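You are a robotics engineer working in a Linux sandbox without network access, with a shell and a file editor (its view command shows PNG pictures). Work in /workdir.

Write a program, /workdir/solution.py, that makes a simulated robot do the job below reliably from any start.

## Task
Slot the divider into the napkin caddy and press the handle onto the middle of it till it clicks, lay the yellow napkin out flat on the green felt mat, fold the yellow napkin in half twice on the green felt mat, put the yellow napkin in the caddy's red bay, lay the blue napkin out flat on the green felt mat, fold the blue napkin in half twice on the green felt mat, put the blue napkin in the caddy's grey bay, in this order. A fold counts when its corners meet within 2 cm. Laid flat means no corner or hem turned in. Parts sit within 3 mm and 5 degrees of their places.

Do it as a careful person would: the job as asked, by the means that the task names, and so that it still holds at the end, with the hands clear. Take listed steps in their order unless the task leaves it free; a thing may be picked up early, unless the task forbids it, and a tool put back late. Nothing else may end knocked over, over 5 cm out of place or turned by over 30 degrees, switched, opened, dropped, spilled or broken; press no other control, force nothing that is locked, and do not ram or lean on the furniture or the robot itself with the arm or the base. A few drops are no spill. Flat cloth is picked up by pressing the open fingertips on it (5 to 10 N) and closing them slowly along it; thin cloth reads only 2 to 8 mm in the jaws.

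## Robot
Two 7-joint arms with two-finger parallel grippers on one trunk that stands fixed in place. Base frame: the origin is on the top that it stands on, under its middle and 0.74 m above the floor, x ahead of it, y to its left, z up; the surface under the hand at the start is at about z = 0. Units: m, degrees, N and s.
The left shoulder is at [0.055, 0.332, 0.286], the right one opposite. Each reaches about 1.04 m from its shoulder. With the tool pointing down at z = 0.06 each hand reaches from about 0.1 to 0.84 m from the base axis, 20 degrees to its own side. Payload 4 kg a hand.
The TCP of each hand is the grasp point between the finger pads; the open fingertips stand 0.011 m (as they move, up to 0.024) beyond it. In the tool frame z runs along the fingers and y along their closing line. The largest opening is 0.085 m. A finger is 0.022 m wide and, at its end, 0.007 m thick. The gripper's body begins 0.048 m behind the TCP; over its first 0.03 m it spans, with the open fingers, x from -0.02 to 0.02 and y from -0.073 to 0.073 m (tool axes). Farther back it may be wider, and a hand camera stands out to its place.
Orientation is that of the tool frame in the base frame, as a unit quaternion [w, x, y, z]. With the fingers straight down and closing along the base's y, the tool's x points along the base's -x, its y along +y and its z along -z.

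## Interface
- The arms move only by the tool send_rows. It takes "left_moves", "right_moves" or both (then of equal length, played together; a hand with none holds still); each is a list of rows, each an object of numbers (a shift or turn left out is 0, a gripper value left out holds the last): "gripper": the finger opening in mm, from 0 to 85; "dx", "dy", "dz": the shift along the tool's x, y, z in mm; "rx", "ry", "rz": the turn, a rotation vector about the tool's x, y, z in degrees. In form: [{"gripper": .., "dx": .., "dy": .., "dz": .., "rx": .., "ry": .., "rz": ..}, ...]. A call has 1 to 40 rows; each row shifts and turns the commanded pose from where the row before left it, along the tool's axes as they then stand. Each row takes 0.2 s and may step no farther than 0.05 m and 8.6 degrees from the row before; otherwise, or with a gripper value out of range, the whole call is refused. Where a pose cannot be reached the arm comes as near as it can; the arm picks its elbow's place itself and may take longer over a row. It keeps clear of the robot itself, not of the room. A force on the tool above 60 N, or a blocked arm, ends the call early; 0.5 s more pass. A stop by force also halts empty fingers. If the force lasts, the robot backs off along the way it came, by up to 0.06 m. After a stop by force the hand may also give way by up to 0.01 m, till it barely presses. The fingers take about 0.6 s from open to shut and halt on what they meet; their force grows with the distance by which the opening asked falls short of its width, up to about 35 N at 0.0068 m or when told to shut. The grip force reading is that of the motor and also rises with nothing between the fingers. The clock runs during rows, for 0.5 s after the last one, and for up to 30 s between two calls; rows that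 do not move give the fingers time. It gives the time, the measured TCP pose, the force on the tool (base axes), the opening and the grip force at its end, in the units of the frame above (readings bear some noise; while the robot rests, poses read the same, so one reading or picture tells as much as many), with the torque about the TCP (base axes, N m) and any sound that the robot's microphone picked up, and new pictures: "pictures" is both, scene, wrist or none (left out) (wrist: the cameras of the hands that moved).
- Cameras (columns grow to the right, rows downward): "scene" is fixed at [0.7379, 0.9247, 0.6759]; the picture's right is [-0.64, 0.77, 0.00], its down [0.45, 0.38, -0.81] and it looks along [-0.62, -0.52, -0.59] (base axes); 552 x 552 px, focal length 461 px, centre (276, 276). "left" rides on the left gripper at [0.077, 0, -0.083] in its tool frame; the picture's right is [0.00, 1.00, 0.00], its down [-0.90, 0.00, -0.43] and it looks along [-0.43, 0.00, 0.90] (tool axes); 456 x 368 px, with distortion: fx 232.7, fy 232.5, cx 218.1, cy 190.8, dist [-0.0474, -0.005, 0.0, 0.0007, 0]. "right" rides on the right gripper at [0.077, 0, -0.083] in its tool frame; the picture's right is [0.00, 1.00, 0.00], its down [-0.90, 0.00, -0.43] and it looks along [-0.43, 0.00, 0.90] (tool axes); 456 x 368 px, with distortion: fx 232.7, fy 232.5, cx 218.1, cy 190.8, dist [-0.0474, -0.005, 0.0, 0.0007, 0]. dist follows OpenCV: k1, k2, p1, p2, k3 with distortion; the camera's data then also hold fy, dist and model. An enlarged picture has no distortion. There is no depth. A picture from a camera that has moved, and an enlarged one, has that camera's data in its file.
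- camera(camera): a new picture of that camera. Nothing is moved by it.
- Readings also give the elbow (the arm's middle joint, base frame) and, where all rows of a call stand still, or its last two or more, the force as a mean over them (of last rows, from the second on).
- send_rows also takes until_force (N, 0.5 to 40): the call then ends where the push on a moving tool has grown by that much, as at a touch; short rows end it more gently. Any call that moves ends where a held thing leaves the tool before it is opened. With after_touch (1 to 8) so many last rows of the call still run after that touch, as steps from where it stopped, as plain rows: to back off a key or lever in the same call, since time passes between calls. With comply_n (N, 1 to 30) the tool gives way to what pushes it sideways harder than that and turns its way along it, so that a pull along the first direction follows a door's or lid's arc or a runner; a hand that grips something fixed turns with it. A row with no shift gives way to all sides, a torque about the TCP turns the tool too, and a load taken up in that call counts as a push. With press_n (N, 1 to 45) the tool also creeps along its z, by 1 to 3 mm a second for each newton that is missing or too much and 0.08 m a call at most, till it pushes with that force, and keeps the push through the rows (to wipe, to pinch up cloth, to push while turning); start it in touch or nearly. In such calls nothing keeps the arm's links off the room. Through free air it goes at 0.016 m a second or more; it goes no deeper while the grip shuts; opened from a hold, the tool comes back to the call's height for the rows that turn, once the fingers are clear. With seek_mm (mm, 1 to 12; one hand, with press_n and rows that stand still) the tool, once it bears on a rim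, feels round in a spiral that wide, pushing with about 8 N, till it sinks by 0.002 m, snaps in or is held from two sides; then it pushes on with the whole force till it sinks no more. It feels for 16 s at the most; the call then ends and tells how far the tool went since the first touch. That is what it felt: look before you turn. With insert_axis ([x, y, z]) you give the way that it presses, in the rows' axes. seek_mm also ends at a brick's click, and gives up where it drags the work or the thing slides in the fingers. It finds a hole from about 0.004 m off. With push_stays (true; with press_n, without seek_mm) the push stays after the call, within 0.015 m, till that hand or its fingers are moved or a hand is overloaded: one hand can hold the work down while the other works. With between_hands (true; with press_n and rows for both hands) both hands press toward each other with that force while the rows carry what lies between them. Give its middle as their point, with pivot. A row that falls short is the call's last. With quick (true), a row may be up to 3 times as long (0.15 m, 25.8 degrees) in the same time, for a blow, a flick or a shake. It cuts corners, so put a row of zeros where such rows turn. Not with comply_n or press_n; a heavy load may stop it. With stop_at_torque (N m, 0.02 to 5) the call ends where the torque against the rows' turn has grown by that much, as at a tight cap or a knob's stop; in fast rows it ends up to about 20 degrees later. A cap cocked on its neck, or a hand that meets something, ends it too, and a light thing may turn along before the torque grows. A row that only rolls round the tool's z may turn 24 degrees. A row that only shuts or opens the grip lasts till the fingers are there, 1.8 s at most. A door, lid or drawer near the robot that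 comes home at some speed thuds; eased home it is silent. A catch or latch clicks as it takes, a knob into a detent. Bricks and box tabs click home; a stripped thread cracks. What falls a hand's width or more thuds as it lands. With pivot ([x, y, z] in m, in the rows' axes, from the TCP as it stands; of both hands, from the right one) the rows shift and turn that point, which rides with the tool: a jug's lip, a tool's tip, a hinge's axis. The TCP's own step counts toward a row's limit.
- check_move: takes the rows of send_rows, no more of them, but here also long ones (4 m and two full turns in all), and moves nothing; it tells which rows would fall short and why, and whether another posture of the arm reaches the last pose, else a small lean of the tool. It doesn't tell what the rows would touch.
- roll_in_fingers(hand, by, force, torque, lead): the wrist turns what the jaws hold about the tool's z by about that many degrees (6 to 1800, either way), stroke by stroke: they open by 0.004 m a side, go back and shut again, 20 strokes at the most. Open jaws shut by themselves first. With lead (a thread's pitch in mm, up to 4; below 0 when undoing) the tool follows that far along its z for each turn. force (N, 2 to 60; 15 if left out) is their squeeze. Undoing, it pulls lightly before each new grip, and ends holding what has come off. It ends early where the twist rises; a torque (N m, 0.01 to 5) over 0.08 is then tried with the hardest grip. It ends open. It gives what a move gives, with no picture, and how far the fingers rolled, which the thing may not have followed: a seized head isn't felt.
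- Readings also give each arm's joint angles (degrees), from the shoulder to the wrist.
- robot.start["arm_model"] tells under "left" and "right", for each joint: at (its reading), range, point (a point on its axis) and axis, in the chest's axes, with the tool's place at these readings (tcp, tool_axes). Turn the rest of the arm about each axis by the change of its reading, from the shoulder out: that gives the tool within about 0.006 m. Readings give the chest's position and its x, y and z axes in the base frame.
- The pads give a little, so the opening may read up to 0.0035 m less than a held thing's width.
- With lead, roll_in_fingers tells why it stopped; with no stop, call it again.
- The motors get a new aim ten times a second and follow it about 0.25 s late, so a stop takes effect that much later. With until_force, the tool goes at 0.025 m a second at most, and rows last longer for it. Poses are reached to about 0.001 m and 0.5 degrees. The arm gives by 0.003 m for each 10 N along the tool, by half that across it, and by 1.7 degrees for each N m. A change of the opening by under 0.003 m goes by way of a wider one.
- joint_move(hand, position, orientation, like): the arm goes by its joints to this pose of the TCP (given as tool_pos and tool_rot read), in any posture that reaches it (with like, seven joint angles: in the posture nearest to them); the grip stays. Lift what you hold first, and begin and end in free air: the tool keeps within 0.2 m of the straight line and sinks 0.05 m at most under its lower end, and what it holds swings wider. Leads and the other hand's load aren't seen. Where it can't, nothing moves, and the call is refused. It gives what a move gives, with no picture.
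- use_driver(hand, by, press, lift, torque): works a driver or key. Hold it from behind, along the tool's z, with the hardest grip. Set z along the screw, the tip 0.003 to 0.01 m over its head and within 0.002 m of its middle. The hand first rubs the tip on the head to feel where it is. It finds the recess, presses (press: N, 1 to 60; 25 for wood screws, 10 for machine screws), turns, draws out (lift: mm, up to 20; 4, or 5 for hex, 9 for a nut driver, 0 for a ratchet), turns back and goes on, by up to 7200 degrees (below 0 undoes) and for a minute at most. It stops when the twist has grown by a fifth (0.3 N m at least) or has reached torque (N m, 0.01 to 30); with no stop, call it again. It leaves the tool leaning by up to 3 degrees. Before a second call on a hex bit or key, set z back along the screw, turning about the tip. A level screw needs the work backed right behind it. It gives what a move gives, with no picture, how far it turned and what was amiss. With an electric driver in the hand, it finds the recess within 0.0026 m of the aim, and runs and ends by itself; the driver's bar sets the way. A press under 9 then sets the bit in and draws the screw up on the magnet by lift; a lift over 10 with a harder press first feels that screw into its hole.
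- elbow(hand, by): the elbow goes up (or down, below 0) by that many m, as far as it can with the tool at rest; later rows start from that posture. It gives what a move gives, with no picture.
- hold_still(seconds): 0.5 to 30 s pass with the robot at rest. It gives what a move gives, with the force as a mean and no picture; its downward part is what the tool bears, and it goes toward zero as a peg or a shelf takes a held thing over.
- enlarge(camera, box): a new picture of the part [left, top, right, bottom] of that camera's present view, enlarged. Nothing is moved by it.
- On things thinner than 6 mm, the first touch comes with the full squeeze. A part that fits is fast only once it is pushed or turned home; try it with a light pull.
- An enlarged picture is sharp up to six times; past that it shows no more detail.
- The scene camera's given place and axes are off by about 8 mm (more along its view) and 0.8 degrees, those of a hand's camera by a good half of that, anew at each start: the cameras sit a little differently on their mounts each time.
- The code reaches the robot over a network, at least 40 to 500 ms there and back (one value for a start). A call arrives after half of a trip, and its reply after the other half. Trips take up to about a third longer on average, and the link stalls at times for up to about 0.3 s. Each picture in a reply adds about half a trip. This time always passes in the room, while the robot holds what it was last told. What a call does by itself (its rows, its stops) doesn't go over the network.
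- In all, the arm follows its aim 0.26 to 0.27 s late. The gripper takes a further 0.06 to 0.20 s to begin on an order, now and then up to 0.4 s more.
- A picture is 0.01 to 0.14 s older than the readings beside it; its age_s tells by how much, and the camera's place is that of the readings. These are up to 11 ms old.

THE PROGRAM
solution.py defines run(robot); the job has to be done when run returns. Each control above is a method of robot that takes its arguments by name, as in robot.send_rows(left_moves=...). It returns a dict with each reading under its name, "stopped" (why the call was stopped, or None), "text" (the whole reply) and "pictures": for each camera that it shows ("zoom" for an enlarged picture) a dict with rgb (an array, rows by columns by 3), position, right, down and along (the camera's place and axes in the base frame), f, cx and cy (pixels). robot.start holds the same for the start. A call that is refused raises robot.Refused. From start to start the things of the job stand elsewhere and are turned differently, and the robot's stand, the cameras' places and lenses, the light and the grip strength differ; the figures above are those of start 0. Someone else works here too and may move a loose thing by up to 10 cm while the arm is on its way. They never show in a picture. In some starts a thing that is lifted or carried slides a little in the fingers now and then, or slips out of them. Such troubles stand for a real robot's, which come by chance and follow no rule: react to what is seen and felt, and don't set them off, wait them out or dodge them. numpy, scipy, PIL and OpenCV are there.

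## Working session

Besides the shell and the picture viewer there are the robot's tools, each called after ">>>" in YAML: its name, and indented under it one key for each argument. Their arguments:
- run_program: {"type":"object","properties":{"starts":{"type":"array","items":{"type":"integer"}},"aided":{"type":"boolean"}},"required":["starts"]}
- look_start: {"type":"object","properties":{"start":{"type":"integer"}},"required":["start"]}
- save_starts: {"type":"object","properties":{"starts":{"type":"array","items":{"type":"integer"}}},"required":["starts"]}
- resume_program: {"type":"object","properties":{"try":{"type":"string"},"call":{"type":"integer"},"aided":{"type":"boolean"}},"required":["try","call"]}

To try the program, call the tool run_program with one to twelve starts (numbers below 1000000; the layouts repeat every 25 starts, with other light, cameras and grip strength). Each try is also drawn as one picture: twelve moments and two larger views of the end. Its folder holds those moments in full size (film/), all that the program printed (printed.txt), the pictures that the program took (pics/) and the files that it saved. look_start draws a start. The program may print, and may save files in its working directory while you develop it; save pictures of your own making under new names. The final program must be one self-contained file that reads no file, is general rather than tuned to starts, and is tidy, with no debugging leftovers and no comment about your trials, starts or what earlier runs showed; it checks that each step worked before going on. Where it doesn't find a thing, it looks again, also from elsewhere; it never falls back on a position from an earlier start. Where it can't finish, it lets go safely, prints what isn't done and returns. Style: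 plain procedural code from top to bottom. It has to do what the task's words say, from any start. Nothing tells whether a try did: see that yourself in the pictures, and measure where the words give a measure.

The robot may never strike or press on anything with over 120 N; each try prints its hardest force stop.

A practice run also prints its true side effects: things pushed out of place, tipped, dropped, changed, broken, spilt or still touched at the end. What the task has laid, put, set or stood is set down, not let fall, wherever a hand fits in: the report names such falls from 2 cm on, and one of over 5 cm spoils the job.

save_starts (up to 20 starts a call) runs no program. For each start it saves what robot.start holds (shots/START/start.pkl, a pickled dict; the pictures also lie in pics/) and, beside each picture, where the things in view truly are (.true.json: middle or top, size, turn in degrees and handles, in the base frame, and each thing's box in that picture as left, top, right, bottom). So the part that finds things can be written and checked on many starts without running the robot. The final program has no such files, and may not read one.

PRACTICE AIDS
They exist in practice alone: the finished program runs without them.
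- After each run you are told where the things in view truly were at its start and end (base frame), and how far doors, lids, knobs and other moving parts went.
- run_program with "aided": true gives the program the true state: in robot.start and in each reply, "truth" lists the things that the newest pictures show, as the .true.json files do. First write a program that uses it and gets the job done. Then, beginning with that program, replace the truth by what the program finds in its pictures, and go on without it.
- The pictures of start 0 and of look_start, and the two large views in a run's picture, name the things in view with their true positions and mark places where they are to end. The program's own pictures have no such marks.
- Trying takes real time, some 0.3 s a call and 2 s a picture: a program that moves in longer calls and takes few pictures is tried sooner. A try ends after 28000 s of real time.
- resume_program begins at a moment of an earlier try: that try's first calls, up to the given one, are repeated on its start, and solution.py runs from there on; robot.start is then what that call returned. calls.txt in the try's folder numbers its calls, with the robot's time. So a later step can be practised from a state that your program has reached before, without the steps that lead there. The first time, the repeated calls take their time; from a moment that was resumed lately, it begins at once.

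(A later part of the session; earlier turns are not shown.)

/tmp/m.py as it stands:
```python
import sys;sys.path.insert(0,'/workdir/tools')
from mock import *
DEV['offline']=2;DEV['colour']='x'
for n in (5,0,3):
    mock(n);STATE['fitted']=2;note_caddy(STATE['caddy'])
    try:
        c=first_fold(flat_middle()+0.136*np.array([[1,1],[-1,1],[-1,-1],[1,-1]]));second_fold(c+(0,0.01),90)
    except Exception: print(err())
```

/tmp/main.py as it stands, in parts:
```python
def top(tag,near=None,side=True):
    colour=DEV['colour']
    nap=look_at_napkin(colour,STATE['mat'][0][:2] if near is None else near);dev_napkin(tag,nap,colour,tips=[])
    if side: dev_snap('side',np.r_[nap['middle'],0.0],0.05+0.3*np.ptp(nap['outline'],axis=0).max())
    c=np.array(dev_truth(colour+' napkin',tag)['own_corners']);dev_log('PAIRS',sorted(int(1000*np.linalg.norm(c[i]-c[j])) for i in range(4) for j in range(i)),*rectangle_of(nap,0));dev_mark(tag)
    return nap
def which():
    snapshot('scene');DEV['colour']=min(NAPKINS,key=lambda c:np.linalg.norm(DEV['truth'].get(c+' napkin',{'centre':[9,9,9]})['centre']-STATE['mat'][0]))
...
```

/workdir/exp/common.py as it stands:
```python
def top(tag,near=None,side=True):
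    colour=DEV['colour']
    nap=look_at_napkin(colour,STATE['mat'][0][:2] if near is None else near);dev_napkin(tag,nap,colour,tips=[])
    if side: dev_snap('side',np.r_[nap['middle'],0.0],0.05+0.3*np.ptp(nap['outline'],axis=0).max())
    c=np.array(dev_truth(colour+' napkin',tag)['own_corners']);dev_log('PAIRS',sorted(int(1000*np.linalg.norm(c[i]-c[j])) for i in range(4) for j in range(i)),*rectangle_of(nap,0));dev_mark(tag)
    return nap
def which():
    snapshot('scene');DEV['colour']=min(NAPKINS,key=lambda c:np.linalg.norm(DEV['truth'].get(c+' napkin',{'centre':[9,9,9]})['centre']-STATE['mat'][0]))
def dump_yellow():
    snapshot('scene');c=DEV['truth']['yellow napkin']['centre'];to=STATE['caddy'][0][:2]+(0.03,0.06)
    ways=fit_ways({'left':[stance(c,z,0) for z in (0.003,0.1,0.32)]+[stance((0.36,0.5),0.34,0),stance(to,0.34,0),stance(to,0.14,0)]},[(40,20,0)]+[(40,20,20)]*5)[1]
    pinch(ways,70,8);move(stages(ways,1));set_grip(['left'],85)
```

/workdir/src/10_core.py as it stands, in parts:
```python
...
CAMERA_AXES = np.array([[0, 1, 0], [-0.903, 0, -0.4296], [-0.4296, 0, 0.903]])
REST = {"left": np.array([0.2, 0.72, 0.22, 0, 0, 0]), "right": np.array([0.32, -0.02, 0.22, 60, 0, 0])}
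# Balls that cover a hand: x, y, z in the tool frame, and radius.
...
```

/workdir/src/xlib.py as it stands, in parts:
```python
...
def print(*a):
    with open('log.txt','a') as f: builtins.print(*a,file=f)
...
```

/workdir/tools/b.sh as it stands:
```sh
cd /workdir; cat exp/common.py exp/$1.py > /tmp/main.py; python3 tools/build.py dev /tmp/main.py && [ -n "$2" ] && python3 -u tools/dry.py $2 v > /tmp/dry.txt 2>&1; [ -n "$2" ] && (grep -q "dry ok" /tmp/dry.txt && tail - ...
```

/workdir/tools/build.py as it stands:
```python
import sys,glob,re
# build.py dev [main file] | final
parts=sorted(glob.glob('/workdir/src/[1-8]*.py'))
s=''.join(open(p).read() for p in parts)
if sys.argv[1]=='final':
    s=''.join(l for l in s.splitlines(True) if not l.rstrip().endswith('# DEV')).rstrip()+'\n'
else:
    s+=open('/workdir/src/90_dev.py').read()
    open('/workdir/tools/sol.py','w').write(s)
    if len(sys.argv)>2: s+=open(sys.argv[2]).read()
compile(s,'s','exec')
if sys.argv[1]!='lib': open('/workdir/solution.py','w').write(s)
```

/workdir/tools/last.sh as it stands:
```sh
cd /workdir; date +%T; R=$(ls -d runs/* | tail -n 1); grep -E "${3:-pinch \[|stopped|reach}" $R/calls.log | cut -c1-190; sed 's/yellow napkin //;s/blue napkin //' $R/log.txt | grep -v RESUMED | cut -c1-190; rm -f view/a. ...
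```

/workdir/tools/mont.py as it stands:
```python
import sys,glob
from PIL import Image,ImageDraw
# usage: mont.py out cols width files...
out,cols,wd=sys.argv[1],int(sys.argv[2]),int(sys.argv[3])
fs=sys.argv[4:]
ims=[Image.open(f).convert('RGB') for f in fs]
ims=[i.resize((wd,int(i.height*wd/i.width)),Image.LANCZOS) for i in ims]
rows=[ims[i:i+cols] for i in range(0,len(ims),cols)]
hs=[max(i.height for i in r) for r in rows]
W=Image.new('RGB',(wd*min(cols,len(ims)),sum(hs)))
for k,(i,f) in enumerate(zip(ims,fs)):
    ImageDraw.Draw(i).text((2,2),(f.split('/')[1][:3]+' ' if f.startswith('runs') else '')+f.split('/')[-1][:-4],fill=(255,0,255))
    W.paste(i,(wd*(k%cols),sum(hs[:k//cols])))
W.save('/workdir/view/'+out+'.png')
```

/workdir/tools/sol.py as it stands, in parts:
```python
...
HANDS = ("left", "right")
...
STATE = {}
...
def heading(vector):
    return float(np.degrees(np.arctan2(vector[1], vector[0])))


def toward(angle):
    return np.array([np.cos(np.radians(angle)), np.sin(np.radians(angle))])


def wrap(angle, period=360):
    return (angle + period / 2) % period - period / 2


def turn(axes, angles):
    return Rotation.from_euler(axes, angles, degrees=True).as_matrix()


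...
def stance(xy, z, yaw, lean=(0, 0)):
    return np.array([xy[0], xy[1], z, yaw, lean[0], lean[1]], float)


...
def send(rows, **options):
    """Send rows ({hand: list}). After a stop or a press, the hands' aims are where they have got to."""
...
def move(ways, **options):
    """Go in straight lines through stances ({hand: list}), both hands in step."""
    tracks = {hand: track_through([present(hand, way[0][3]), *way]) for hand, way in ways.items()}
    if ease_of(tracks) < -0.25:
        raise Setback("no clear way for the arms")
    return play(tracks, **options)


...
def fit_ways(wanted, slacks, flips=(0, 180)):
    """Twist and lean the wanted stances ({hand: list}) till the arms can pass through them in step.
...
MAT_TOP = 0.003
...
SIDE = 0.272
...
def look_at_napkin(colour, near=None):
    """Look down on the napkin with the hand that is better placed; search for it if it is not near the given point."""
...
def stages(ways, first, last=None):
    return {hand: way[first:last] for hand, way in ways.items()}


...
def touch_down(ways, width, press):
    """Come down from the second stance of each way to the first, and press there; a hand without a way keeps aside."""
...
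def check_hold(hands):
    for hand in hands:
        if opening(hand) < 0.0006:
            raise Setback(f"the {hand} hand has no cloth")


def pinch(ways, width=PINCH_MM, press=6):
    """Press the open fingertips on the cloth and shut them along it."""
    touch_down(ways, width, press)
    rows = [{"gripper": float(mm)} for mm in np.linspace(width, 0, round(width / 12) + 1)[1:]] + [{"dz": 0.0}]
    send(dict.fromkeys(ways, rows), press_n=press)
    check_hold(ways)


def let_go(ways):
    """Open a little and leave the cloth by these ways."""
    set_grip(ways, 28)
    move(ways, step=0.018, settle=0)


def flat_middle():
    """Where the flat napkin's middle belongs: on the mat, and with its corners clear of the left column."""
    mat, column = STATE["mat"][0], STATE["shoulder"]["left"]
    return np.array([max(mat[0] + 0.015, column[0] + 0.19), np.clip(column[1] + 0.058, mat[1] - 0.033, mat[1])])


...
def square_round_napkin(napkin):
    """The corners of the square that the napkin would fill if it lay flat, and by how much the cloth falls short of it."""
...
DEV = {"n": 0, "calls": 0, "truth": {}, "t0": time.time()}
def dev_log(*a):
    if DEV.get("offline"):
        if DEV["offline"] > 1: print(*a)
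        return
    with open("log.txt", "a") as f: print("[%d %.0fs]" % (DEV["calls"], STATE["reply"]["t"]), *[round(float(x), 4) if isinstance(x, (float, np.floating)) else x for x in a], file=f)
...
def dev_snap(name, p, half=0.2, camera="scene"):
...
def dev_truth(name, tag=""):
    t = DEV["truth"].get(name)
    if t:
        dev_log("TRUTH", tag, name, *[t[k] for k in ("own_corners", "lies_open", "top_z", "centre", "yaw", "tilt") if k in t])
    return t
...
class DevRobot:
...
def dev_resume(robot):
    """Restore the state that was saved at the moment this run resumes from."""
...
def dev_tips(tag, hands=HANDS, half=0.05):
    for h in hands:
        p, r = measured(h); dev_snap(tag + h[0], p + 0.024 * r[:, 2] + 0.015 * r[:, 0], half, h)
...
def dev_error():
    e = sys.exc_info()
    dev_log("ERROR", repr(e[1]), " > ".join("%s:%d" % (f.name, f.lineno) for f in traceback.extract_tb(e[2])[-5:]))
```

View /workdir/view/a.png

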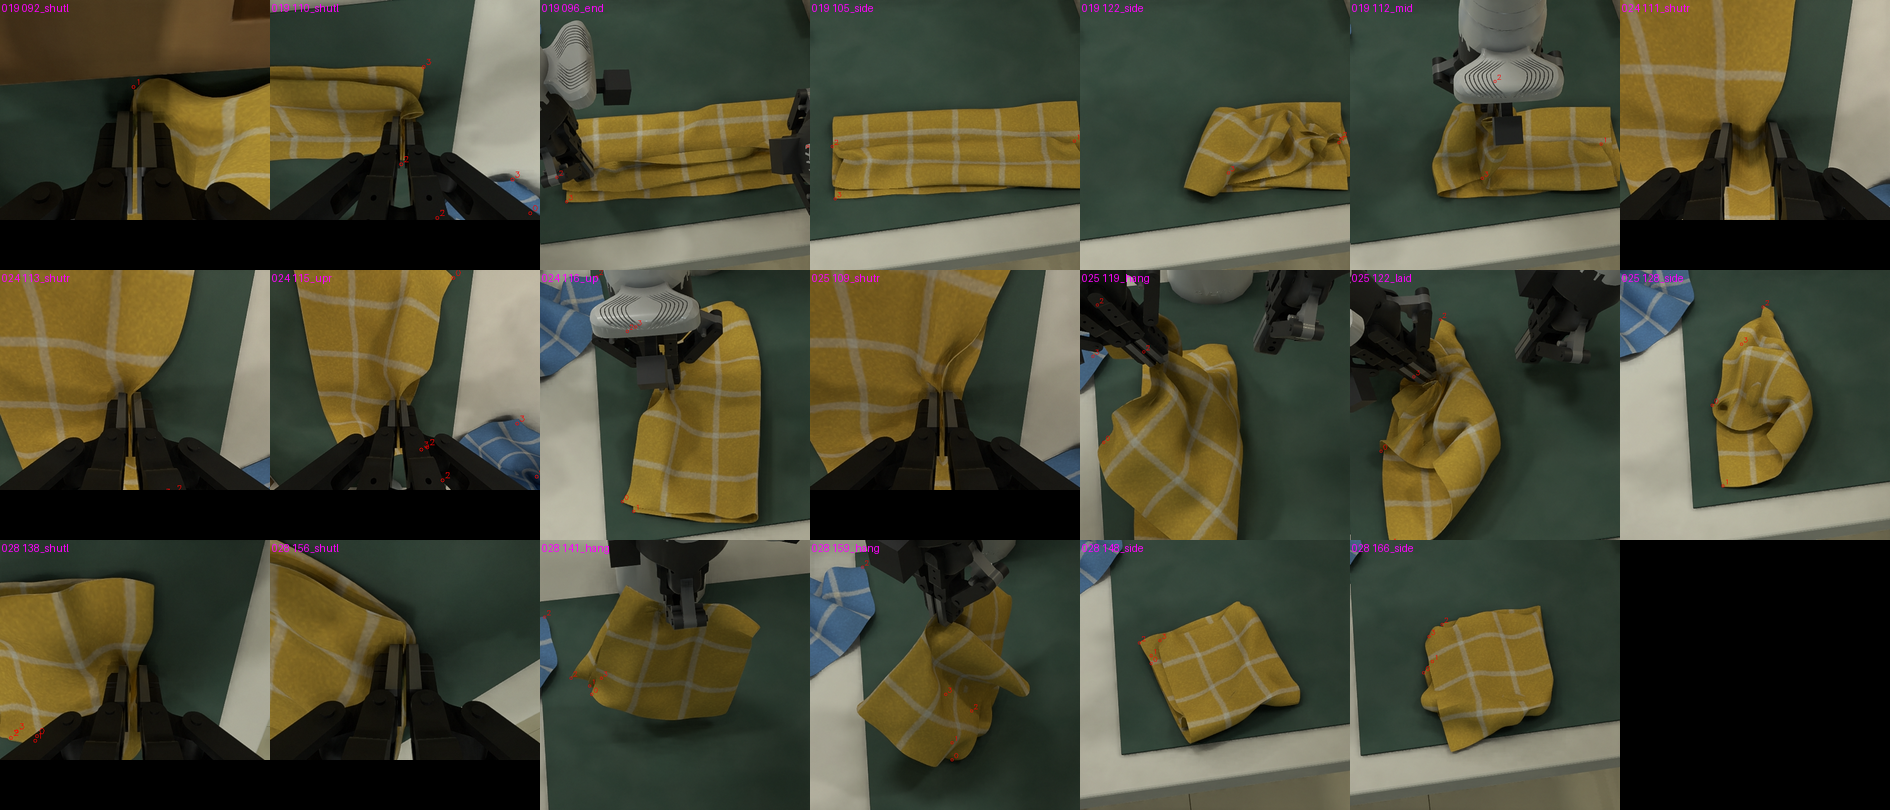

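```bash
cd /workdir && cp src/70_fold.py exp/old_fold.py && cat > src/70_fold.py <<'E'
# ---------------------------------------------------------------- folding

# How a napkin that hangs by its middle line is laid down: the fingertips' way from where its hems end up, and their height.
FOLDING_ARC = [(-0.06, 0.125), (0, 0.107), (0.05, 0.082), (0.09, 0.045), (0.116, 0.014), (0.146, 0.014), (0.146, 0.07)]


def rectangle_of(napkin, course):
    """The middle, heading and half sizes (along and across that heading) of the rectangle that fits the outline."""
    line = napkin["outline"][::2]
    middle, _, angle = cv2.minAreaRect((line * 1000).astype(np.float32))
    middle, course = np.array(middle) / 1000, course + wrap(angle - course, 90)

    def misses(x):
        return (np.abs((line - x[:2]) @ turn("z", 500 * x[2])[:2, :2]) - x[3:]).max(1)

    half = np.abs((line - middle) @ turn("z", course)[:2, :2]).max(0)
    x = least_squares(misses, np.r_[middle, course / 500, half], loss="soft_l1", f_scale=0.002).x
    return x[:2], 500 * x[2], x[3:]


def first_fold(square):
    """Lift the flat napkin by its middle line and lay it down doubled, with the fold toward +x."""
    middle, line = square.mean(0), 90 + wrap(heading(square[1] - square[0]), 90)
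    hem = np.array([min(STATE["mat"][0][0] + 0.036, 0.265), STATE["mat"][0][1] - 0.012])
    places = [(middle, MAT_TOP, line), (middle, 0.07, line), (middle, 0.145, line)] + [(hem + (ahead, 0), z, 90) for ahead, z in FOLDING_ARC]
    wanted = {hand: [stance(xy + sign * (SIDE / 2 - (0.019 if i else 0.017)) * toward(yaw), z, yaw) for i, (xy, z, yaw) in enumerate(places)]
              for hand, sign in zip(HANDS, (1, -1))}
    cost, ways = fit_ways(wanted, [(0, 15, 0), (5, 15, 10)] + [(10, 20, 20)] * 4 + [(8, 20, 15), (5, 20, 10), (8, 20, 10), (8, 20, 15)])
    dev_log("fold1", cost, *[np.round(np.array(w)[[0, 3, 7], 3:]).astype(int).tolist() for w in ways.values()])  # DEV
    pinch(ways, 50)
    move(stages(ways, 1, 4), step=0.02)
    check_hold(HANDS)
    move(stages(ways, 4, -2), step=0.015)
    check_hold(HANDS)
    let_go(stages(ways, -2))
    return hem + (0.066, 0)


def edge_stances(edge, inward, depth):
    """Where the left hand touches down and hovers to take an edge: one fingertip on the cloth, the other just beside it."""
    return [stance(edge + (depth / 2 - 0.005) * inward, z, heading(inward) + 90, 3 * inward) for z in (MAT_TOP, 0.07)]


def take_edge(ways, inward, depth):
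    """One fingertip holds the cloth down while the other slides in on the mat and turns all layers of the edge up against it."""
    width = 1000 * depth + 10
    touch_down(ways, width, 6)
    step = STATE["aim"]["left"][1].T @ np.r_[inward, 0] * (width / 2 - 3) / 7
    rows = [dict(zip(("gripper", "dx", "dy", "dz"), (float(mm), *step.tolist()))) for mm in np.linspace(width, 0, 8)[1:]]
    send({"left": rows + [{"dz": 0.0}] * 3}, press_n=6)
    dev_tips("shut", ["left"], 0.07)  # DEV
    check_hold(ways)


def second_fold(middle, course, half):
    """Take the doubled napkin's end toward +y and turn it over onto the other end."""
    back, depth = toward(course), DEV.get("depth", 0.03)
    arm = half[0] - depth
    arc = [(0.75 * arm, 0.42 * arm, -25), (0.1 * arm, 0.88 * arm, -5), (-0.55 * arm, 0.7 * arm, 20), (0.012 - arm, 0.04, 35), (0.004 - arm, 0.022, 40),
           (-0.03 - arm, 0.024, 40), (-0.045 - arm, 0.07, 40)]
    wanted = edge_stances(middle + half[0] * back, -back, depth) + [stance(middle + s * back, z, heading(-back) + 90, pitch * back) for s, z, pitch in arc]
    cost, ways = fit_ways({"left": wanted}, [(0, 5, 0), (5, 10, 5)] + [(0, 6, 8)] * 7)
    dev_log("fold2", cost, *[np.round(np.array(w)[[0, 3, 6], 3:]).astype(int).tolist() for w in ways.values()])  # DEV
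    take_edge(ways, -back, depth)
    move(stages(ways, 2, 4), step=0.015)  # DEV
    dev_snap("mid", np.r_[middle, 0.04], 0.12); dev_truth(DEV["colour"] + " napkin", "mid")  # DEV
    move(stages(ways, 4, -2), step=0.015)
    dev_snap("laid", np.r_[middle - 0.06 * back, 0.02], 0.11); dev_tips("laid", ["left"], 0.08); dev_truth(DEV["colour"] + " napkin", "laid")  # DEV
    check_hold(ways)
    let_go(stages(ways, -2))
    return middle - half[0] / 2 * back


E
cat > exp/f1.py <<'E'
def run(robot):
    robot=DevRobot(robot);dev_resume(robot);which()
    try:
        nap=look_at_napkin(DEV['colour'],flat_middle())
        if nap['area']>0.055: nap=top('fold1',first_fold(square_round_napkin(nap)[0]),False)
        top('fold2',second_fold(*rectangle_of(nap,90)))
    except Exception: dev_error()
E
tools/b.sh f1; sed -i 's/second_fold(c+(0,0.01),90)/second_fold(c,90,(0.137,0.068))/' /tmp/m.py; python3 /tmp/m.py
```

```text
fold1 4.237733954297437 [[90, 0, -6], [90, 0, -8], [90, 0, 0]] [[90, 0, 0], [90, -13, 16], [90, 0, 0]]
fold2 13.545703991567343 [[0, 0, -3], [0, 0, -5], [0, 5, 35]]
fold1 0.9713271797238724 [[90, 0, -6], [90, 0, -8], [90, 0, 0]] [[90, 0, 0], [90, 0, 0], [90, 0, 0]]
AttributeError("'NoneType' object has no attribute 'values'") <module>:7>second_fold:1450
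fold1 1.3567234091457625 [[90, 0, -6], [90, 0, 0], [90, 0, 0]] [[90, 0, 0], [90, 0, 0], [90, 0, 8]]
fold2 19.02919293406351 [[0, 0, -3], [0, 0, -5], [0, 2, 29]]
```

>>> resume_program:
  try: "041_start312"
  call: 105
  aided: true

```text
start 312: the program ran to its end; ended at 315 s after 28 calls; force stops 0; side effects: none; picture: runs/046_start312/film.png
truly, at the start (base frame, m): napkin caddy middle [0.124, 0.73, 0.02], turned -82.0 degrees; caddy divider middle [0.208, 0.742, 0.044], turned -82.0 degrees; caddy handle middle [0.034, 0.718, 0.017], turned -72.0 degrees; yellow napkin middle [0.323, 0.159, 0.018], its own corners [[0.341, 0.05, 0.006], [0.364, 0.141, 0.001], [0.237, 0.251, 0.004], [0.269, 0.116, 0.001]], 27% lying open; green felt mat top [0.2, 0.425, 0.003], turned 90.0 degrees; caddy's red bay top [0.034, 0.718, 0.006], turned -82.0 degrees; blue napkin middle [0.039, 0.126, 0.015], its own corners [[0.047, 0.109, 0.004], [-0.054, 0.132, 0.023], [-0.053, 0.214, 0.001], [0.138, 0.17, 0.001]], 37% lying open; caddy's grey bay top [0.213, 0.743, 0.006], turned -82.0 degrees; teal sock middle [0.22, -0.06, 0.004], its own corners (two of the hem, then the upper outer ends) [[0.363, -0.092, 0.005], [0.226, 0.006, 0.005], [0.069, -0.072, 0.006], [0.097, -0.122, 0.007]], the middle of its top edge [0.249, -0.064, 0.001], 100% lying open; teal sock middle [0.22, -0.165, 0.004], its own corners (two of the hem, then the upper outer ends) [[0.363, -0.197, 0.005], [0.226, -0.099, 0.005], [0.069, -0.177, 0.006], [0.097, -0.227, 0.007]], the middle of its top edge [0.249, -0.169, 0.001], 100% lying open
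truly, at the end (base frame, m): napkin caddy middle [0.124, 0.73, 0.02], turned -82.0 degrees; caddy divider middle [0.208, 0.742, 0.044], turned -82.0 degrees; caddy handle middle [0.034, 0.718, 0.017], turned -72.0 degrees; yellow napkin middle [0.172, 0.788, 0.064], its own corners [[0.191, 0.715, 0.05], [0.176, 0.82, 0.064], [0.172, 0.804, 0.05], [0.133, 0.742, 0.007]], 18% lying open; green felt mat top [0.2, 0.425, 0.003], turned 90.0 degrees; caddy's red bay top [0.034, 0.718, 0.006], turned -82.0 degrees; blue napkin middle [0.299, 0.347, 0.007], its own corners [[0.236, 0.28, 0.01], [0.234, 0.283, 0.008], [0.238, 0.285, 0.004], [0.255, 0.295, 0.011]], 27% lying open; caddy's grey bay top [0.213, 0.743, 0.006], turned -82.0 degrees; teal sock middle [0.22, -0.06, 0.004], its own corners (two of the hem, then the upper outer ends) [[0.363, -0.092, 0.005], [0.226, 0.006, 0.005], [0.069, -0.072, 0.006], [0.097, -0.122, 0.007]], the middle of its top edge [0.249, -0.064, 0.001], 100% lying open; teal sock middle [0.22, -0.165, 0.004], its own corners (two of the hem, then the upper outer ends) [[0.363, -0.197, 0.005], [0.226, -0.099, 0.005], [0.069, -0.177, 0.006], [0.097, -0.227, 0.007]], the middle of its top edge [0.249, -0.169, 0.001], 100% lying open
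```

```bash
cd /workdir && tools/last.sh 7 270 "take_edge \[|reach"
```

```text
19:20:53
125 304.3 second_fold>take_edge [10] {'press_n': 6} L 299.9,532.5,28.8 w1.5 F-0.5,2.3,6.3 j33/-9  
[109 261s] fold1 4.0963 [[90, 0, -6], [90, 0, -8], [90, 0, 0]] [[90, 0, 0], [90, -13, 16], [90, 0, 0]]
[121 295s] TRUTH fold1 [[0.234, 0.554, 0.007], [0.234, 0.281, 0.01], [0.237, 0.285, 0.004], [0.242, 0.559, 0.004]] 0.5 0.019 [0.3, 0.417, 0.005]
[121 295s] PAIRS [7, 9, 269, 273, 274, 278] [0.2996 0.4175] 0.124 [0.0669 0.1389]
[121 295s] MARK fold1 real 76
[121 295s] fold2 12.7028 [[0, 0, -3], [0, 0, -5], [0, 5, 35]]
[128 308s] TRUTH mid [[0.243, 0.435, 0.121], [0.234, 0.284, 0.009], [0.237, 0.286, 0.004], [0.275, 0.461, 0.109]] 0.34 0.121 [0.3, 0.392, 0.028]
[131 312s] TRUTH laid [[0.239, 0.288, 0.031], [0.235, 0.283, 0.01], [0.237, 0.286, 0.004], [0.253, 0.301, 0.05]] 0.27 0.05 [0.299, 0.348, 0.009]
[133 315s] ERROR Setback('no clear way for the arms') run:1608 > top:1593 > look_at_napkin:1120 > look_down:697 > travel:300
```

View /workdir/view/a.png

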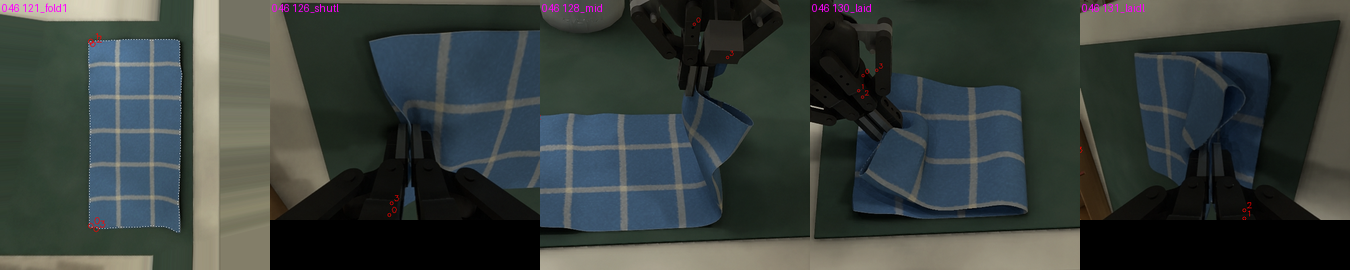

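```bash
cd /workdir && ls runs/046_start312/film | tail -4; python3 - <<'E'
import cv2,glob
f=sorted(glob.glob('/workdir/runs/046_start312/film/*'))
im=cv2.imread('/workdir/runs/046_start312/film.png');print(im.shape)
h=im.shape[0];cv2.imwrite('/workdir/view/a.png',cv2.resize(im[int(h*0.58):],None,fx=0.8,fy=0.8))
E
```

```text
08_312s.png
09_312s.png
10_315s.png
11_315s.png
(1000, 1280, 3)
```

View /workdir/view/a.png

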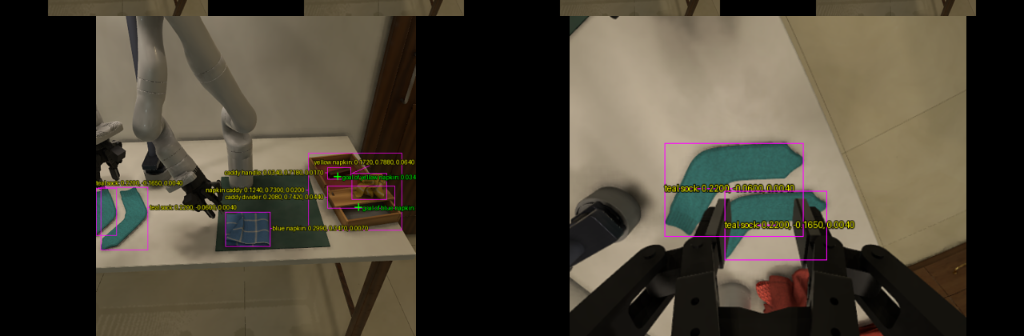

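```bash
cd /workdir && sed -i 's/"right": np.array(\[0.32, -0.02, 0.22, 60, 0, 0\])/"right": np.array([0.35, -0.1, 0.22, 60, 0, 0])/' src/10_core.py && cat > tools/b.sh <<'E'
cd /workdir; (echo "import glob; VAR=max(int(f.split('/')[-1][:3]) for f in glob.glob('/workdir/runs/*') if glob.glob(f+'/film.png'))-$(ls runs | tail -n 1 | cut -c1-3 | sed 's/^0*//')"; cat exp/common.py exp/$1.py) > /tmp/main.py; python3 tools/build.py dev /tmp/main.py; rm -f view/a.png; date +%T
E
cat > tools/multi.sh <<'E'
# multi.sh N cols width [log regex] : last N runs
cd /workdir; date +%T; F=""; for R in $(ls -d runs/* | tail -n $1); do echo "== $R"; sed 's/yellow napkin //;s/blue napkin //' $R/log.txt | grep -E "${4:-PAIRS|ERROR|VAR}" | cut -c1-190; F="$F $(ls $R/d/*.png | grep -E "${5:-.}")"; done; python3 tools/mont.py a $2 $3 $F
E
chmod +x tools/*.sh
python3 - <<'E'
import re
p='/workdir/src/70_fold.py';s=open(p).read()
s=s.replace("    arm = half[0] - depth\n","    arm = half[0] - depth\n    middle = middle + DEV.get('off', 0) * toward(course - 90)\n")
open(p,'w').write(s)
E
cat > exp/f1.py <<'E'
def run(robot):
    robot=DevRobot(robot);dev_resume(robot);which()
    v=[dict(off=0.015),dict(off=0.008,depth=0.022),dict(off=0.008,depth=0.042)][VAR];DEV.update(v);dev_log('VAR',v)
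    try:
        nap=look_at_napkin(DEV['colour'],flat_middle())
        if nap['area']>0.055: nap=top('fold1',first_fold(square_round_napkin(nap)[0]),False)
        top('fold2',second_fold(*rectangle_of(nap,90)))
    except Exception: dev_error()
E
tools/b.sh f1
```

```text
19:24:34
```

>>> resume_program:
  try: "046_start312"
  call: 121
  aided: true

```text
start 312: the program ran to its end; ended at 327 s after 20 calls; force stops 0; side effects: none; picture: runs/047_start312/film.png
truly, at the start (base frame, m): napkin caddy middle [0.124, 0.73, 0.02], turned -82.0 degrees; caddy divider middle [0.208, 0.742, 0.044], turned -82.0 degrees; caddy handle middle [0.034, 0.718, 0.017], turned -72.0 degrees; yellow napkin middle [0.323, 0.159, 0.018], its own corners [[0.341, 0.05, 0.006], [0.364, 0.141, 0.001], [0.237, 0.251, 0.004], [0.269, 0.116, 0.001]], 27% lying open; green felt mat top [0.2, 0.425, 0.003], turned 90.0 degrees; caddy's red bay top [0.034, 0.718, 0.006], turned -82.0 degrees; blue napkin middle [0.039, 0.126, 0.015], its own corners [[0.047, 0.109, 0.004], [-0.054, 0.132, 0.023], [-0.053, 0.214, 0.001], [0.138, 0.17, 0.001]], 37% lying open; caddy's grey bay top [0.213, 0.743, 0.006], turned -82.0 degrees; teal sock middle [0.22, -0.06, 0.004], its own corners (two of the hem, then the upper outer ends) [[0.363, -0.092, 0.005], [0.226, 0.006, 0.005], [0.069, -0.072, 0.006], [0.097, -0.122, 0.007]], the middle of its top edge [0.249, -0.064, 0.001], 100% lying open; teal sock middle [0.22, -0.165, 0.004], its own corners (two of the hem, then the upper outer ends) [[0.363, -0.197, 0.005], [0.226, -0.099, 0.005], [0.069, -0.177, 0.006], [0.097, -0.227, 0.007]], the middle of its top edge [0.249, -0.169, 0.001], 100% lying open
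truly, at the end (base frame, m): napkin caddy middle [0.124, 0.73, 0.02], turned -82.0 degrees; caddy divider middle [0.208, 0.742, 0.044], turned -82.0 degrees; caddy handle middle [0.034, 0.718, 0.017], turned -72.0 degrees; yellow napkin middle [0.172, 0.788, 0.064], its own corners [[0.191, 0.715, 0.05], [0.176, 0.82, 0.064], [0.172, 0.804, 0.05], [0.133, 0.742, 0.007]], 18% lying open; green felt mat top [0.2, 0.425, 0.003], turned 90.0 degrees; caddy's red bay top [0.034, 0.718, 0.006], turned -82.0 degrees; blue napkin middle [0.301, 0.349, 0.007], its own corners [[0.241, 0.285, 0.009], [0.235, 0.284, 0.01], [0.238, 0.286, 0.004], [0.247, 0.292, 0.01]], 27% lying open; caddy's grey bay top [0.213, 0.743, 0.006], turned -82.0 degrees; teal sock middle [0.22, -0.06, 0.004], its own corners (two of the hem, then the upper outer ends) [[0.363, -0.092, 0.005], [0.226, 0.006, 0.005], [0.069, -0.072, 0.006], [0.097, -0.122, 0.007]], the middle of its top edge [0.249, -0.064, 0.001], 100% lying open; teal sock middle [0.22, -0.165, 0.004], its own corners (two of the hem, then the upper outer ends) [[0.363, -0.197, 0.005], [0.226, -0.099, 0.005], [0.069, -0.177, 0.006], [0.097, -0.227, 0.007]], the middle of its top edge [0.249, -0.169, 0.001], 100% lying open
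```

>>> resume_program:
  try: "046_start312"
  call: 121
  aided: true

```text
start 312: the program ran to its end; ended at 328 s after 20 calls; force stops 0; side effects: none; picture: runs/048_start312/film.png
truly, at the start (base frame, m): napkin caddy middle [0.124, 0.73, 0.02], turned -82.0 degrees; caddy divider middle [0.208, 0.742, 0.044], turned -82.0 degrees; caddy handle middle [0.034, 0.718, 0.017], turned -72.0 degrees; yellow napkin middle [0.323, 0.159, 0.018], its own corners [[0.341, 0.05, 0.006], [0.364, 0.141, 0.001], [0.237, 0.251, 0.004], [0.269, 0.116, 0.001]], 27% lying open; green felt mat top [0.2, 0.425, 0.003], turned 90.0 degrees; caddy's red bay top [0.034, 0.718, 0.006], turned -82.0 degrees; blue napkin middle [0.039, 0.126, 0.015], its own corners [[0.047, 0.109, 0.004], [-0.054, 0.132, 0.023], [-0.053, 0.214, 0.001], [0.138, 0.17, 0.001]], 37% lying open; caddy's grey bay top [0.213, 0.743, 0.006], turned -82.0 degrees; teal sock middle [0.22, -0.06, 0.004], its own corners (two of the hem, then the upper outer ends) [[0.363, -0.092, 0.005], [0.226, 0.006, 0.005], [0.069, -0.072, 0.006], [0.097, -0.122, 0.007]], the middle of its top edge [0.249, -0.064, 0.001], 100% lying open; teal sock middle [0.22, -0.165, 0.004], its own corners (two of the hem, then the upper outer ends) [[0.363, -0.197, 0.005], [0.226, -0.099, 0.005], [0.069, -0.177, 0.006], [0.097, -0.227, 0.007]], the middle of its top edge [0.249, -0.169, 0.001], 100% lying open
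truly, at the end (base frame, m): napkin caddy middle [0.124, 0.73, 0.02], turned -82.0 degrees; caddy divider middle [0.208, 0.742, 0.044], turned -82.0 degrees; caddy handle middle [0.034, 0.718, 0.017], turned -72.0 degrees; yellow napkin middle [0.172, 0.788, 0.064], its own corners [[0.191, 0.715, 0.05], [0.176, 0.82, 0.064], [0.172, 0.804, 0.05], [0.133, 0.742, 0.007]], 18% lying open; green felt mat top [0.2, 0.425, 0.003], turned 90.0 degrees; caddy's red bay top [0.034, 0.718, 0.006], turned -82.0 degrees; blue napkin middle [0.301, 0.35, 0.007], its own corners [[0.238, 0.285, 0.008], [0.234, 0.285, 0.008], [0.238, 0.286, 0.004], [0.245, 0.293, 0.009]], 27% lying open; caddy's grey bay top [0.213, 0.743, 0.006], turned -82.0 degrees; teal sock middle [0.22, -0.06, 0.004], its own corners (two of the hem, then the upper outer ends) [[0.363, -0.092, 0.005], [0.226, 0.006, 0.005], [0.069, -0.072, 0.006], [0.097, -0.122, 0.007]], the middle of its top edge [0.249, -0.064, 0.001], 100% lying open; teal sock middle [0.22, -0.165, 0.004], its own corners (two of the hem, then the upper outer ends) [[0.363, -0.197, 0.005], [0.226, -0.099, 0.005], [0.069, -0.177, 0.006], [0.097, -0.227, 0.007]], the middle of its top edge [0.249, -0.169, 0.001], 100% lying open
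```

>>> resume_program:
  try: "046_start312"
  call: 121
  aided: true

```text
start 312: the program ran to its end; ended at 327 s after 20 calls; force stops 0; side effects: none; picture: runs/049_start312/film.png
truly, at the start (base frame, m): napkin caddy middle [0.124, 0.73, 0.02], turned -82.0 degrees; caddy divider middle [0.208, 0.742, 0.044], turned -82.0 degrees; caddy handle middle [0.034, 0.718, 0.017], turned -72.0 degrees; yellow napkin middle [0.323, 0.159, 0.018], its own corners [[0.341, 0.05, 0.006], [0.364, 0.141, 0.001], [0.237, 0.251, 0.004], [0.269, 0.116, 0.001]], 27% lying open; green felt mat top [0.2, 0.425, 0.003], turned 90.0 degrees; caddy's red bay top [0.034, 0.718, 0.006], turned -82.0 degrees; blue napkin middle [0.039, 0.126, 0.015], its own corners [[0.047, 0.109, 0.004], [-0.054, 0.132, 0.023], [-0.053, 0.214, 0.001], [0.138, 0.17, 0.001]], 37% lying open; caddy's grey bay top [0.213, 0.743, 0.006], turned -82.0 degrees; teal sock middle [0.22, -0.06, 0.004], its own corners (two of the hem, then the upper outer ends) [[0.363, -0.092, 0.005], [0.226, 0.006, 0.005], [0.069, -0.072, 0.006], [0.097, -0.122, 0.007]], the middle of its top edge [0.249, -0.064, 0.001], 100% lying open; teal sock middle [0.22, -0.165, 0.004], its own corners (two of the hem, then the upper outer ends) [[0.363, -0.197, 0.005], [0.226, -0.099, 0.005], [0.069, -0.177, 0.006], [0.097, -0.227, 0.007]], the middle of its top edge [0.249, -0.169, 0.001], 100% lying open
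truly, at the end (base frame, m): napkin caddy middle [0.124, 0.73, 0.02], turned -82.0 degrees; caddy divider middle [0.208, 0.742, 0.044], turned -82.0 degrees; caddy handle middle [0.034, 0.718, 0.017], turned -72.0 degrees; yellow napkin middle [0.172, 0.788, 0.064], its own corners [[0.191, 0.715, 0.05], [0.176, 0.82, 0.064], [0.172, 0.804, 0.05], [0.133, 0.742, 0.007]], 18% lying open; green felt mat top [0.2, 0.425, 0.003], turned 90.0 degrees; caddy's red bay top [0.034, 0.718, 0.006], turned -82.0 degrees; blue napkin middle [0.302, 0.347, 0.008], its own corners [[0.278, 0.283, 0.007], [0.235, 0.281, 0.008], [0.237, 0.285, 0.004], [0.252, 0.29, 0.021]], 27% lying open; caddy's grey bay top [0.213, 0.743, 0.006], turned -82.0 degrees; teal sock middle [0.22, -0.06, 0.004], its own corners (two of the hem, then the upper outer ends) [[0.363, -0.092, 0.005], [0.226, 0.006, 0.005], [0.069, -0.072, 0.006], [0.097, -0.122, 0.007]], the middle of its top edge [0.249, -0.064, 0.001], 100% lying open; teal sock middle [0.22, -0.165, 0.004], its own corners (two of the hem, then the upper outer ends) [[0.363, -0.197, 0.005], [0.226, -0.099, 0.005], [0.069, -0.177, 0.006], [0.097, -0.227, 0.007]], the middle of its top edge [0.249, -0.169, 0.001], 100% lying open
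```

```bash
cd /workdir && tools/multi.sh 3 6 280 "PAIRS|ERROR|VAR|H fold2"
```

```text
19:34:31
== runs/047_start312
[122 295s] VAR {'off': 0.015}
[141 326s] TRUTH fold2 [[0.241, 0.285, 0.009], [0.235, 0.284, 0.01], [0.238, 0.286, 0.004], [0.247, 0.292, 0.01]] 0.27 0.022 [0.301, 0.349, 0.007]
[141 326s] PAIRS [5, 6, 7, 9, 12, 14] [0.3019 0.3508] -0.813 [0.0689 0.0701]
== runs/048_start312
[122 295s] VAR {'off': 0.008, 'depth': 0.022}
[141 327s] TRUTH fold2 [[0.238, 0.285, 0.008], [0.234, 0.285, 0.008], [0.238, 0.286, 0.004], [0.245, 0.293, 0.009]] 0.27 0.021 [0.301, 0.35, 0.007]
[141 327s] PAIRS [3, 4, 5, 10, 11, 13] [0.3006 0.3512] -0.8097 [0.0672 0.07  ]
== runs/049_start312
[122 295s] VAR {'off': 0.008, 'depth': 0.042}
[141 326s] TRUTH fold2 [[0.278, 0.283, 0.007], [0.235, 0.281, 0.008], [0.237, 0.285, 0.004], [0.252, 0.29, 0.021]] 0.27 0.034 [0.302, 0.347, 0.008]
[141 326s] PAIRS [5, 23, 23, 30, 41, 43] [0.2997 0.3489] 0.122 [0.0676 0.0702]
```

View /workdir/view/a.png

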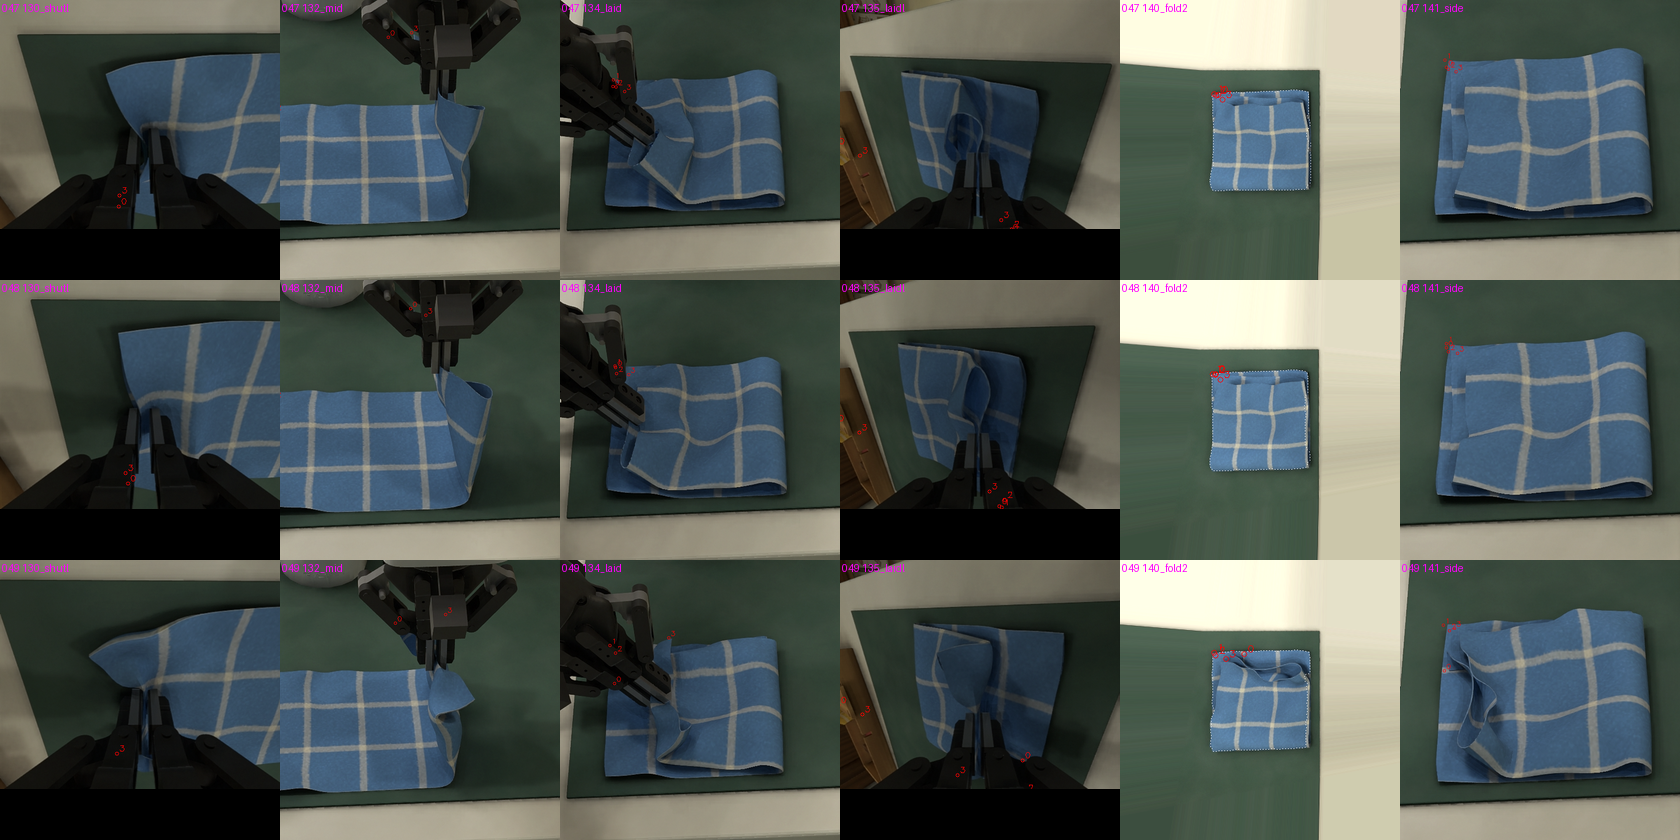

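```bash
cd /workdir && sed -n '26,38p;199,260p' src/40_caddy.py; cat exp/c2.py; sed -n 5,9p src/20_vision.py; cat tools/sum.py | head -30
```

```text
def refind_caddy(views):
    """Measure the caddy anew; look for it if it is no longer where it was."""
    (pose, share), = fit_things(views, [(caddy_edges, STATE["caddy"], LYING)], (0.008, 0.003))
    dev_log("refind", pose[0], heading(pose[1][:, 0]), share)  # DEV
    if share < 0.25 or np.linalg.norm(pose[0] - STATE["caddy"][0]) > 0.004:
        scene = snapshot("scene")
        pose = rough_caddy(scene)
        if pose is None:
            raise Setback("the caddy is not in sight")
        (pose, share), = fit_things(views + [scene], [(caddy_edges, pose, LYING)], (0.015, 0.006, 0.003))
    note_caddy(pose)


def clicked():
    return "snap" in STATE["heard"] or "click" in STATE["heard"]


def slot_divider():
    """Pick up the divider, turn it upright and lower it into the caddy's slots."""
    divider = find_divider()
    held = turn_upright(pick_up("divider", divider, exact_divider, across_the_width(divider), 85, 2 * DIVIDER_HALF[2]))
    yaw = easiest("left", [hold_over(DIVIDER_SEAT, held, 0.06, yaw) for yaw in (90, -90)], [0, 0], REST["right"])[3]
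    for _ in range(3):
        held = measure_divider(held, yaw)
        hover(DIVIDER_SEAT, held, 0.052, yaw)
        seat = hold_over(DIVIDER_SEAT, held, 0, yaw)
        move({"left": [at_height(seat, seat[2] + 0.039)]}, step=0.01, settle=3)
        move({"left": [at_height(seat, seat[2] - 0.003)]}, step=0.003, until_force=8)
        if stance_of(measured("left"))[2] > seat[2] + 0.003:
            send({"left": [{"dz": 0.0}] * 3}, press_n=15, seek_mm=5)
        seated = joined(STATE["caddy"], DIVIDER_SEAT)
        views = [close_up("scene", corners_of(seated, DIVIDER_HALF + 0.03))]
        (pose, share), = fit_things(views, [(divider_edges, seated, (0.003, 0, 0.01, 0, 3, 0))], (0.02, 0.006, 0.002))
        dev_fit("seated", views, pose, share); dev_truth("caddy divider"); dev_log("sunk", stance_of(measured("left"))[2] - seat[2])  # DEV
        looks_seated = share > 0.25 and pose[0][2] - seated[0][2] < 0.002 and abs(pose[1][2, 0]) < 0.02
        if looks_seated or stance_of(measured("left"))[2] < seat[2] + 0.003:
            set_grip(["left"], 30)
            move({"left": [at_height(seat, 0.13)]}, step=0.025, settle=0)
            STATE["fitted"] = 1
            return note_caddy(STATE["caddy"])
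        move({"left": [at_height(present("left"), 0.13)]}, step=0.01, settle=0)
    measure_divider(held, yaw)
    raise Setback("the divider does not sink into its slots")


def press_handle():
    """Set the handle on the divider and press, easing it along the edge till it clicks into the middle."""
    handle, _ = find_part("handle", rough_handle, exact_handle, HANDLE_HALF, 0.25)
    held = pick_up("handle", handle, exact_handle, ROUND_THE_HANDLE, 42, 2 * HANDLE_HALF[1])
    move({"left": [at_height(present("left"), 0.11)]}, step=0.03, settle=0)
    high = easiest("left", [hold_over(HANDLE_SEAT, held, 0.042, yaw) for yaw in (90, -90)], [0, 0])
    if abs(wrap(high[3] - present("left")[3])) > 40:
        travel({"left": at_height(high, 0.12)}, settle=0)
    hover(HANDLE_SEAT, held, 0.03, high[3])
    seat = hold_over(HANDLE_SEAT, held, 0, high[3])
    move({"left": [at_height(seat, seat[2] + 0.02)]}, step=0.01, settle=3)
    STATE["heard"] = ""
    move({"left": [at_height(seat, seat[2] - 0.003)]}, step=0.002, until_force=6)
    if not clicked() and stance_of(measured("left"))[2] > seat[2] + 0.006:
        send({"left": [{"dz": 0.0}] * 3}, press_n=10, seek_mm=3)
    send({"left": [{"dz": 0.0}] * 5}, press_n=11)
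    for nudge in np.repeat([1.5, -1.5] * 3, [3, 7, 10, 13, 18, 24]):
        if not clicked():
            send({"left": [{"dx": float(nudge)}] + [{"dz": 0.0}] * 2}, press_n=11)
    dev_snap("pressed", seat[:3], 0.08); dev_truth("caddy handle")  # DEV
    if not clicked():
        beside = np.r_[(STATE["caddy"][0] + BAY_MIDDLE * STATE["caddy"][1][:, 0])[:2], 0.12, seat[3:]]
        move({"left": [at_height(present("left", seat[3]), 0.12), beside]}, step=0.015)
        raise Setback("the handle does not click")
    set_grip(["left"], 42)
    move({"left": [at_height(present("left"), 0.14)]}, step=0.025, settle=0)
    STATE["fitted"] = 2
    note_caddy(STATE["caddy"])


def run(robot):
    robot=DevRobot(robot);begin(robot)
    try:
        succeeds(survey);dev_mark('survey');dev_truth('napkin caddy')
        succeeds(slot_divider);dev_mark('divider');succeeds(press_handle);dev_mark('handle')
        m=STATE['mat'][0][:2]
        for p in ((0.1,-0.22),(-0.13,-0.3)):
            look_down('right',m+p,0.36)
    except Exception: dev_error()
COLOURS = {
    "yellow": ((0.05, 0.45), (-2.5, -0.68)), "blue": ((-0.75, -0.1), (0.1, 0.7)),
    "felt": ((-0.45, -0.11), (-0.36, -0.06)), "table": ((-0.07, 0.18), (-0.3, -0.02)), "teal": ((-2, -0.55), (-0.25, 0.08)),
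    "red": ((0.58, 1.3), (-0.4, 0.1)), "wood": ((0.18, 0.6), (-1.2, -0.38)), "brown": ((0.15, 0.53), (-0.42, -0.1))}
FELT = np.array([46.0, 59.0, 47.5])
import sys,glob,re,time
P=sys.argv[1] if len(sys.argv)>1 else sorted(glob.glob('/workdir/runs/*'))[-1].split('/')[-1][:3]
print(time.strftime('%T'))
for r in sorted(glob.glob(f'/workdir/runs/{P}*')):
    out=[];last=None
    for l in open(r+'/log.txt'):
        m=re.match(r'\[(\d+) (\d+)s\] (\w+) ?(.*)',l)
        if not m: continue
        c,t,k,rest=m.groups();w=rest.split()
        if k=='share': out.append('|%s:%d%%g%d'%(c,100*float(w[0]),1000*float(w[2])))
        elif k=='choice': out.append(('P' if rest.count('array')==2 else 'T')+('x' if float(w[-1])>=60 else ''))
        elif k=='slide': out.append('S')
        elif k=='blue': out.append('BLUE' if w[0]=='1' else 'YEL')
        elif k=='ERROR': out.append('!'+rest.replace("Setback('the ",'')[:26]+'@'+'>'.join(x.split(':')[0][:8] for x in rest.split(' > ')[-3:]))
        elif k=='NOTE': out.append('{%s}'%rest)
        elif k=='MARK' and w[0] not in('look',): out.append('<%s %s %ss>'%(w[0],c,t))
    print(r.split('start')[-1],' '.join(out))
```

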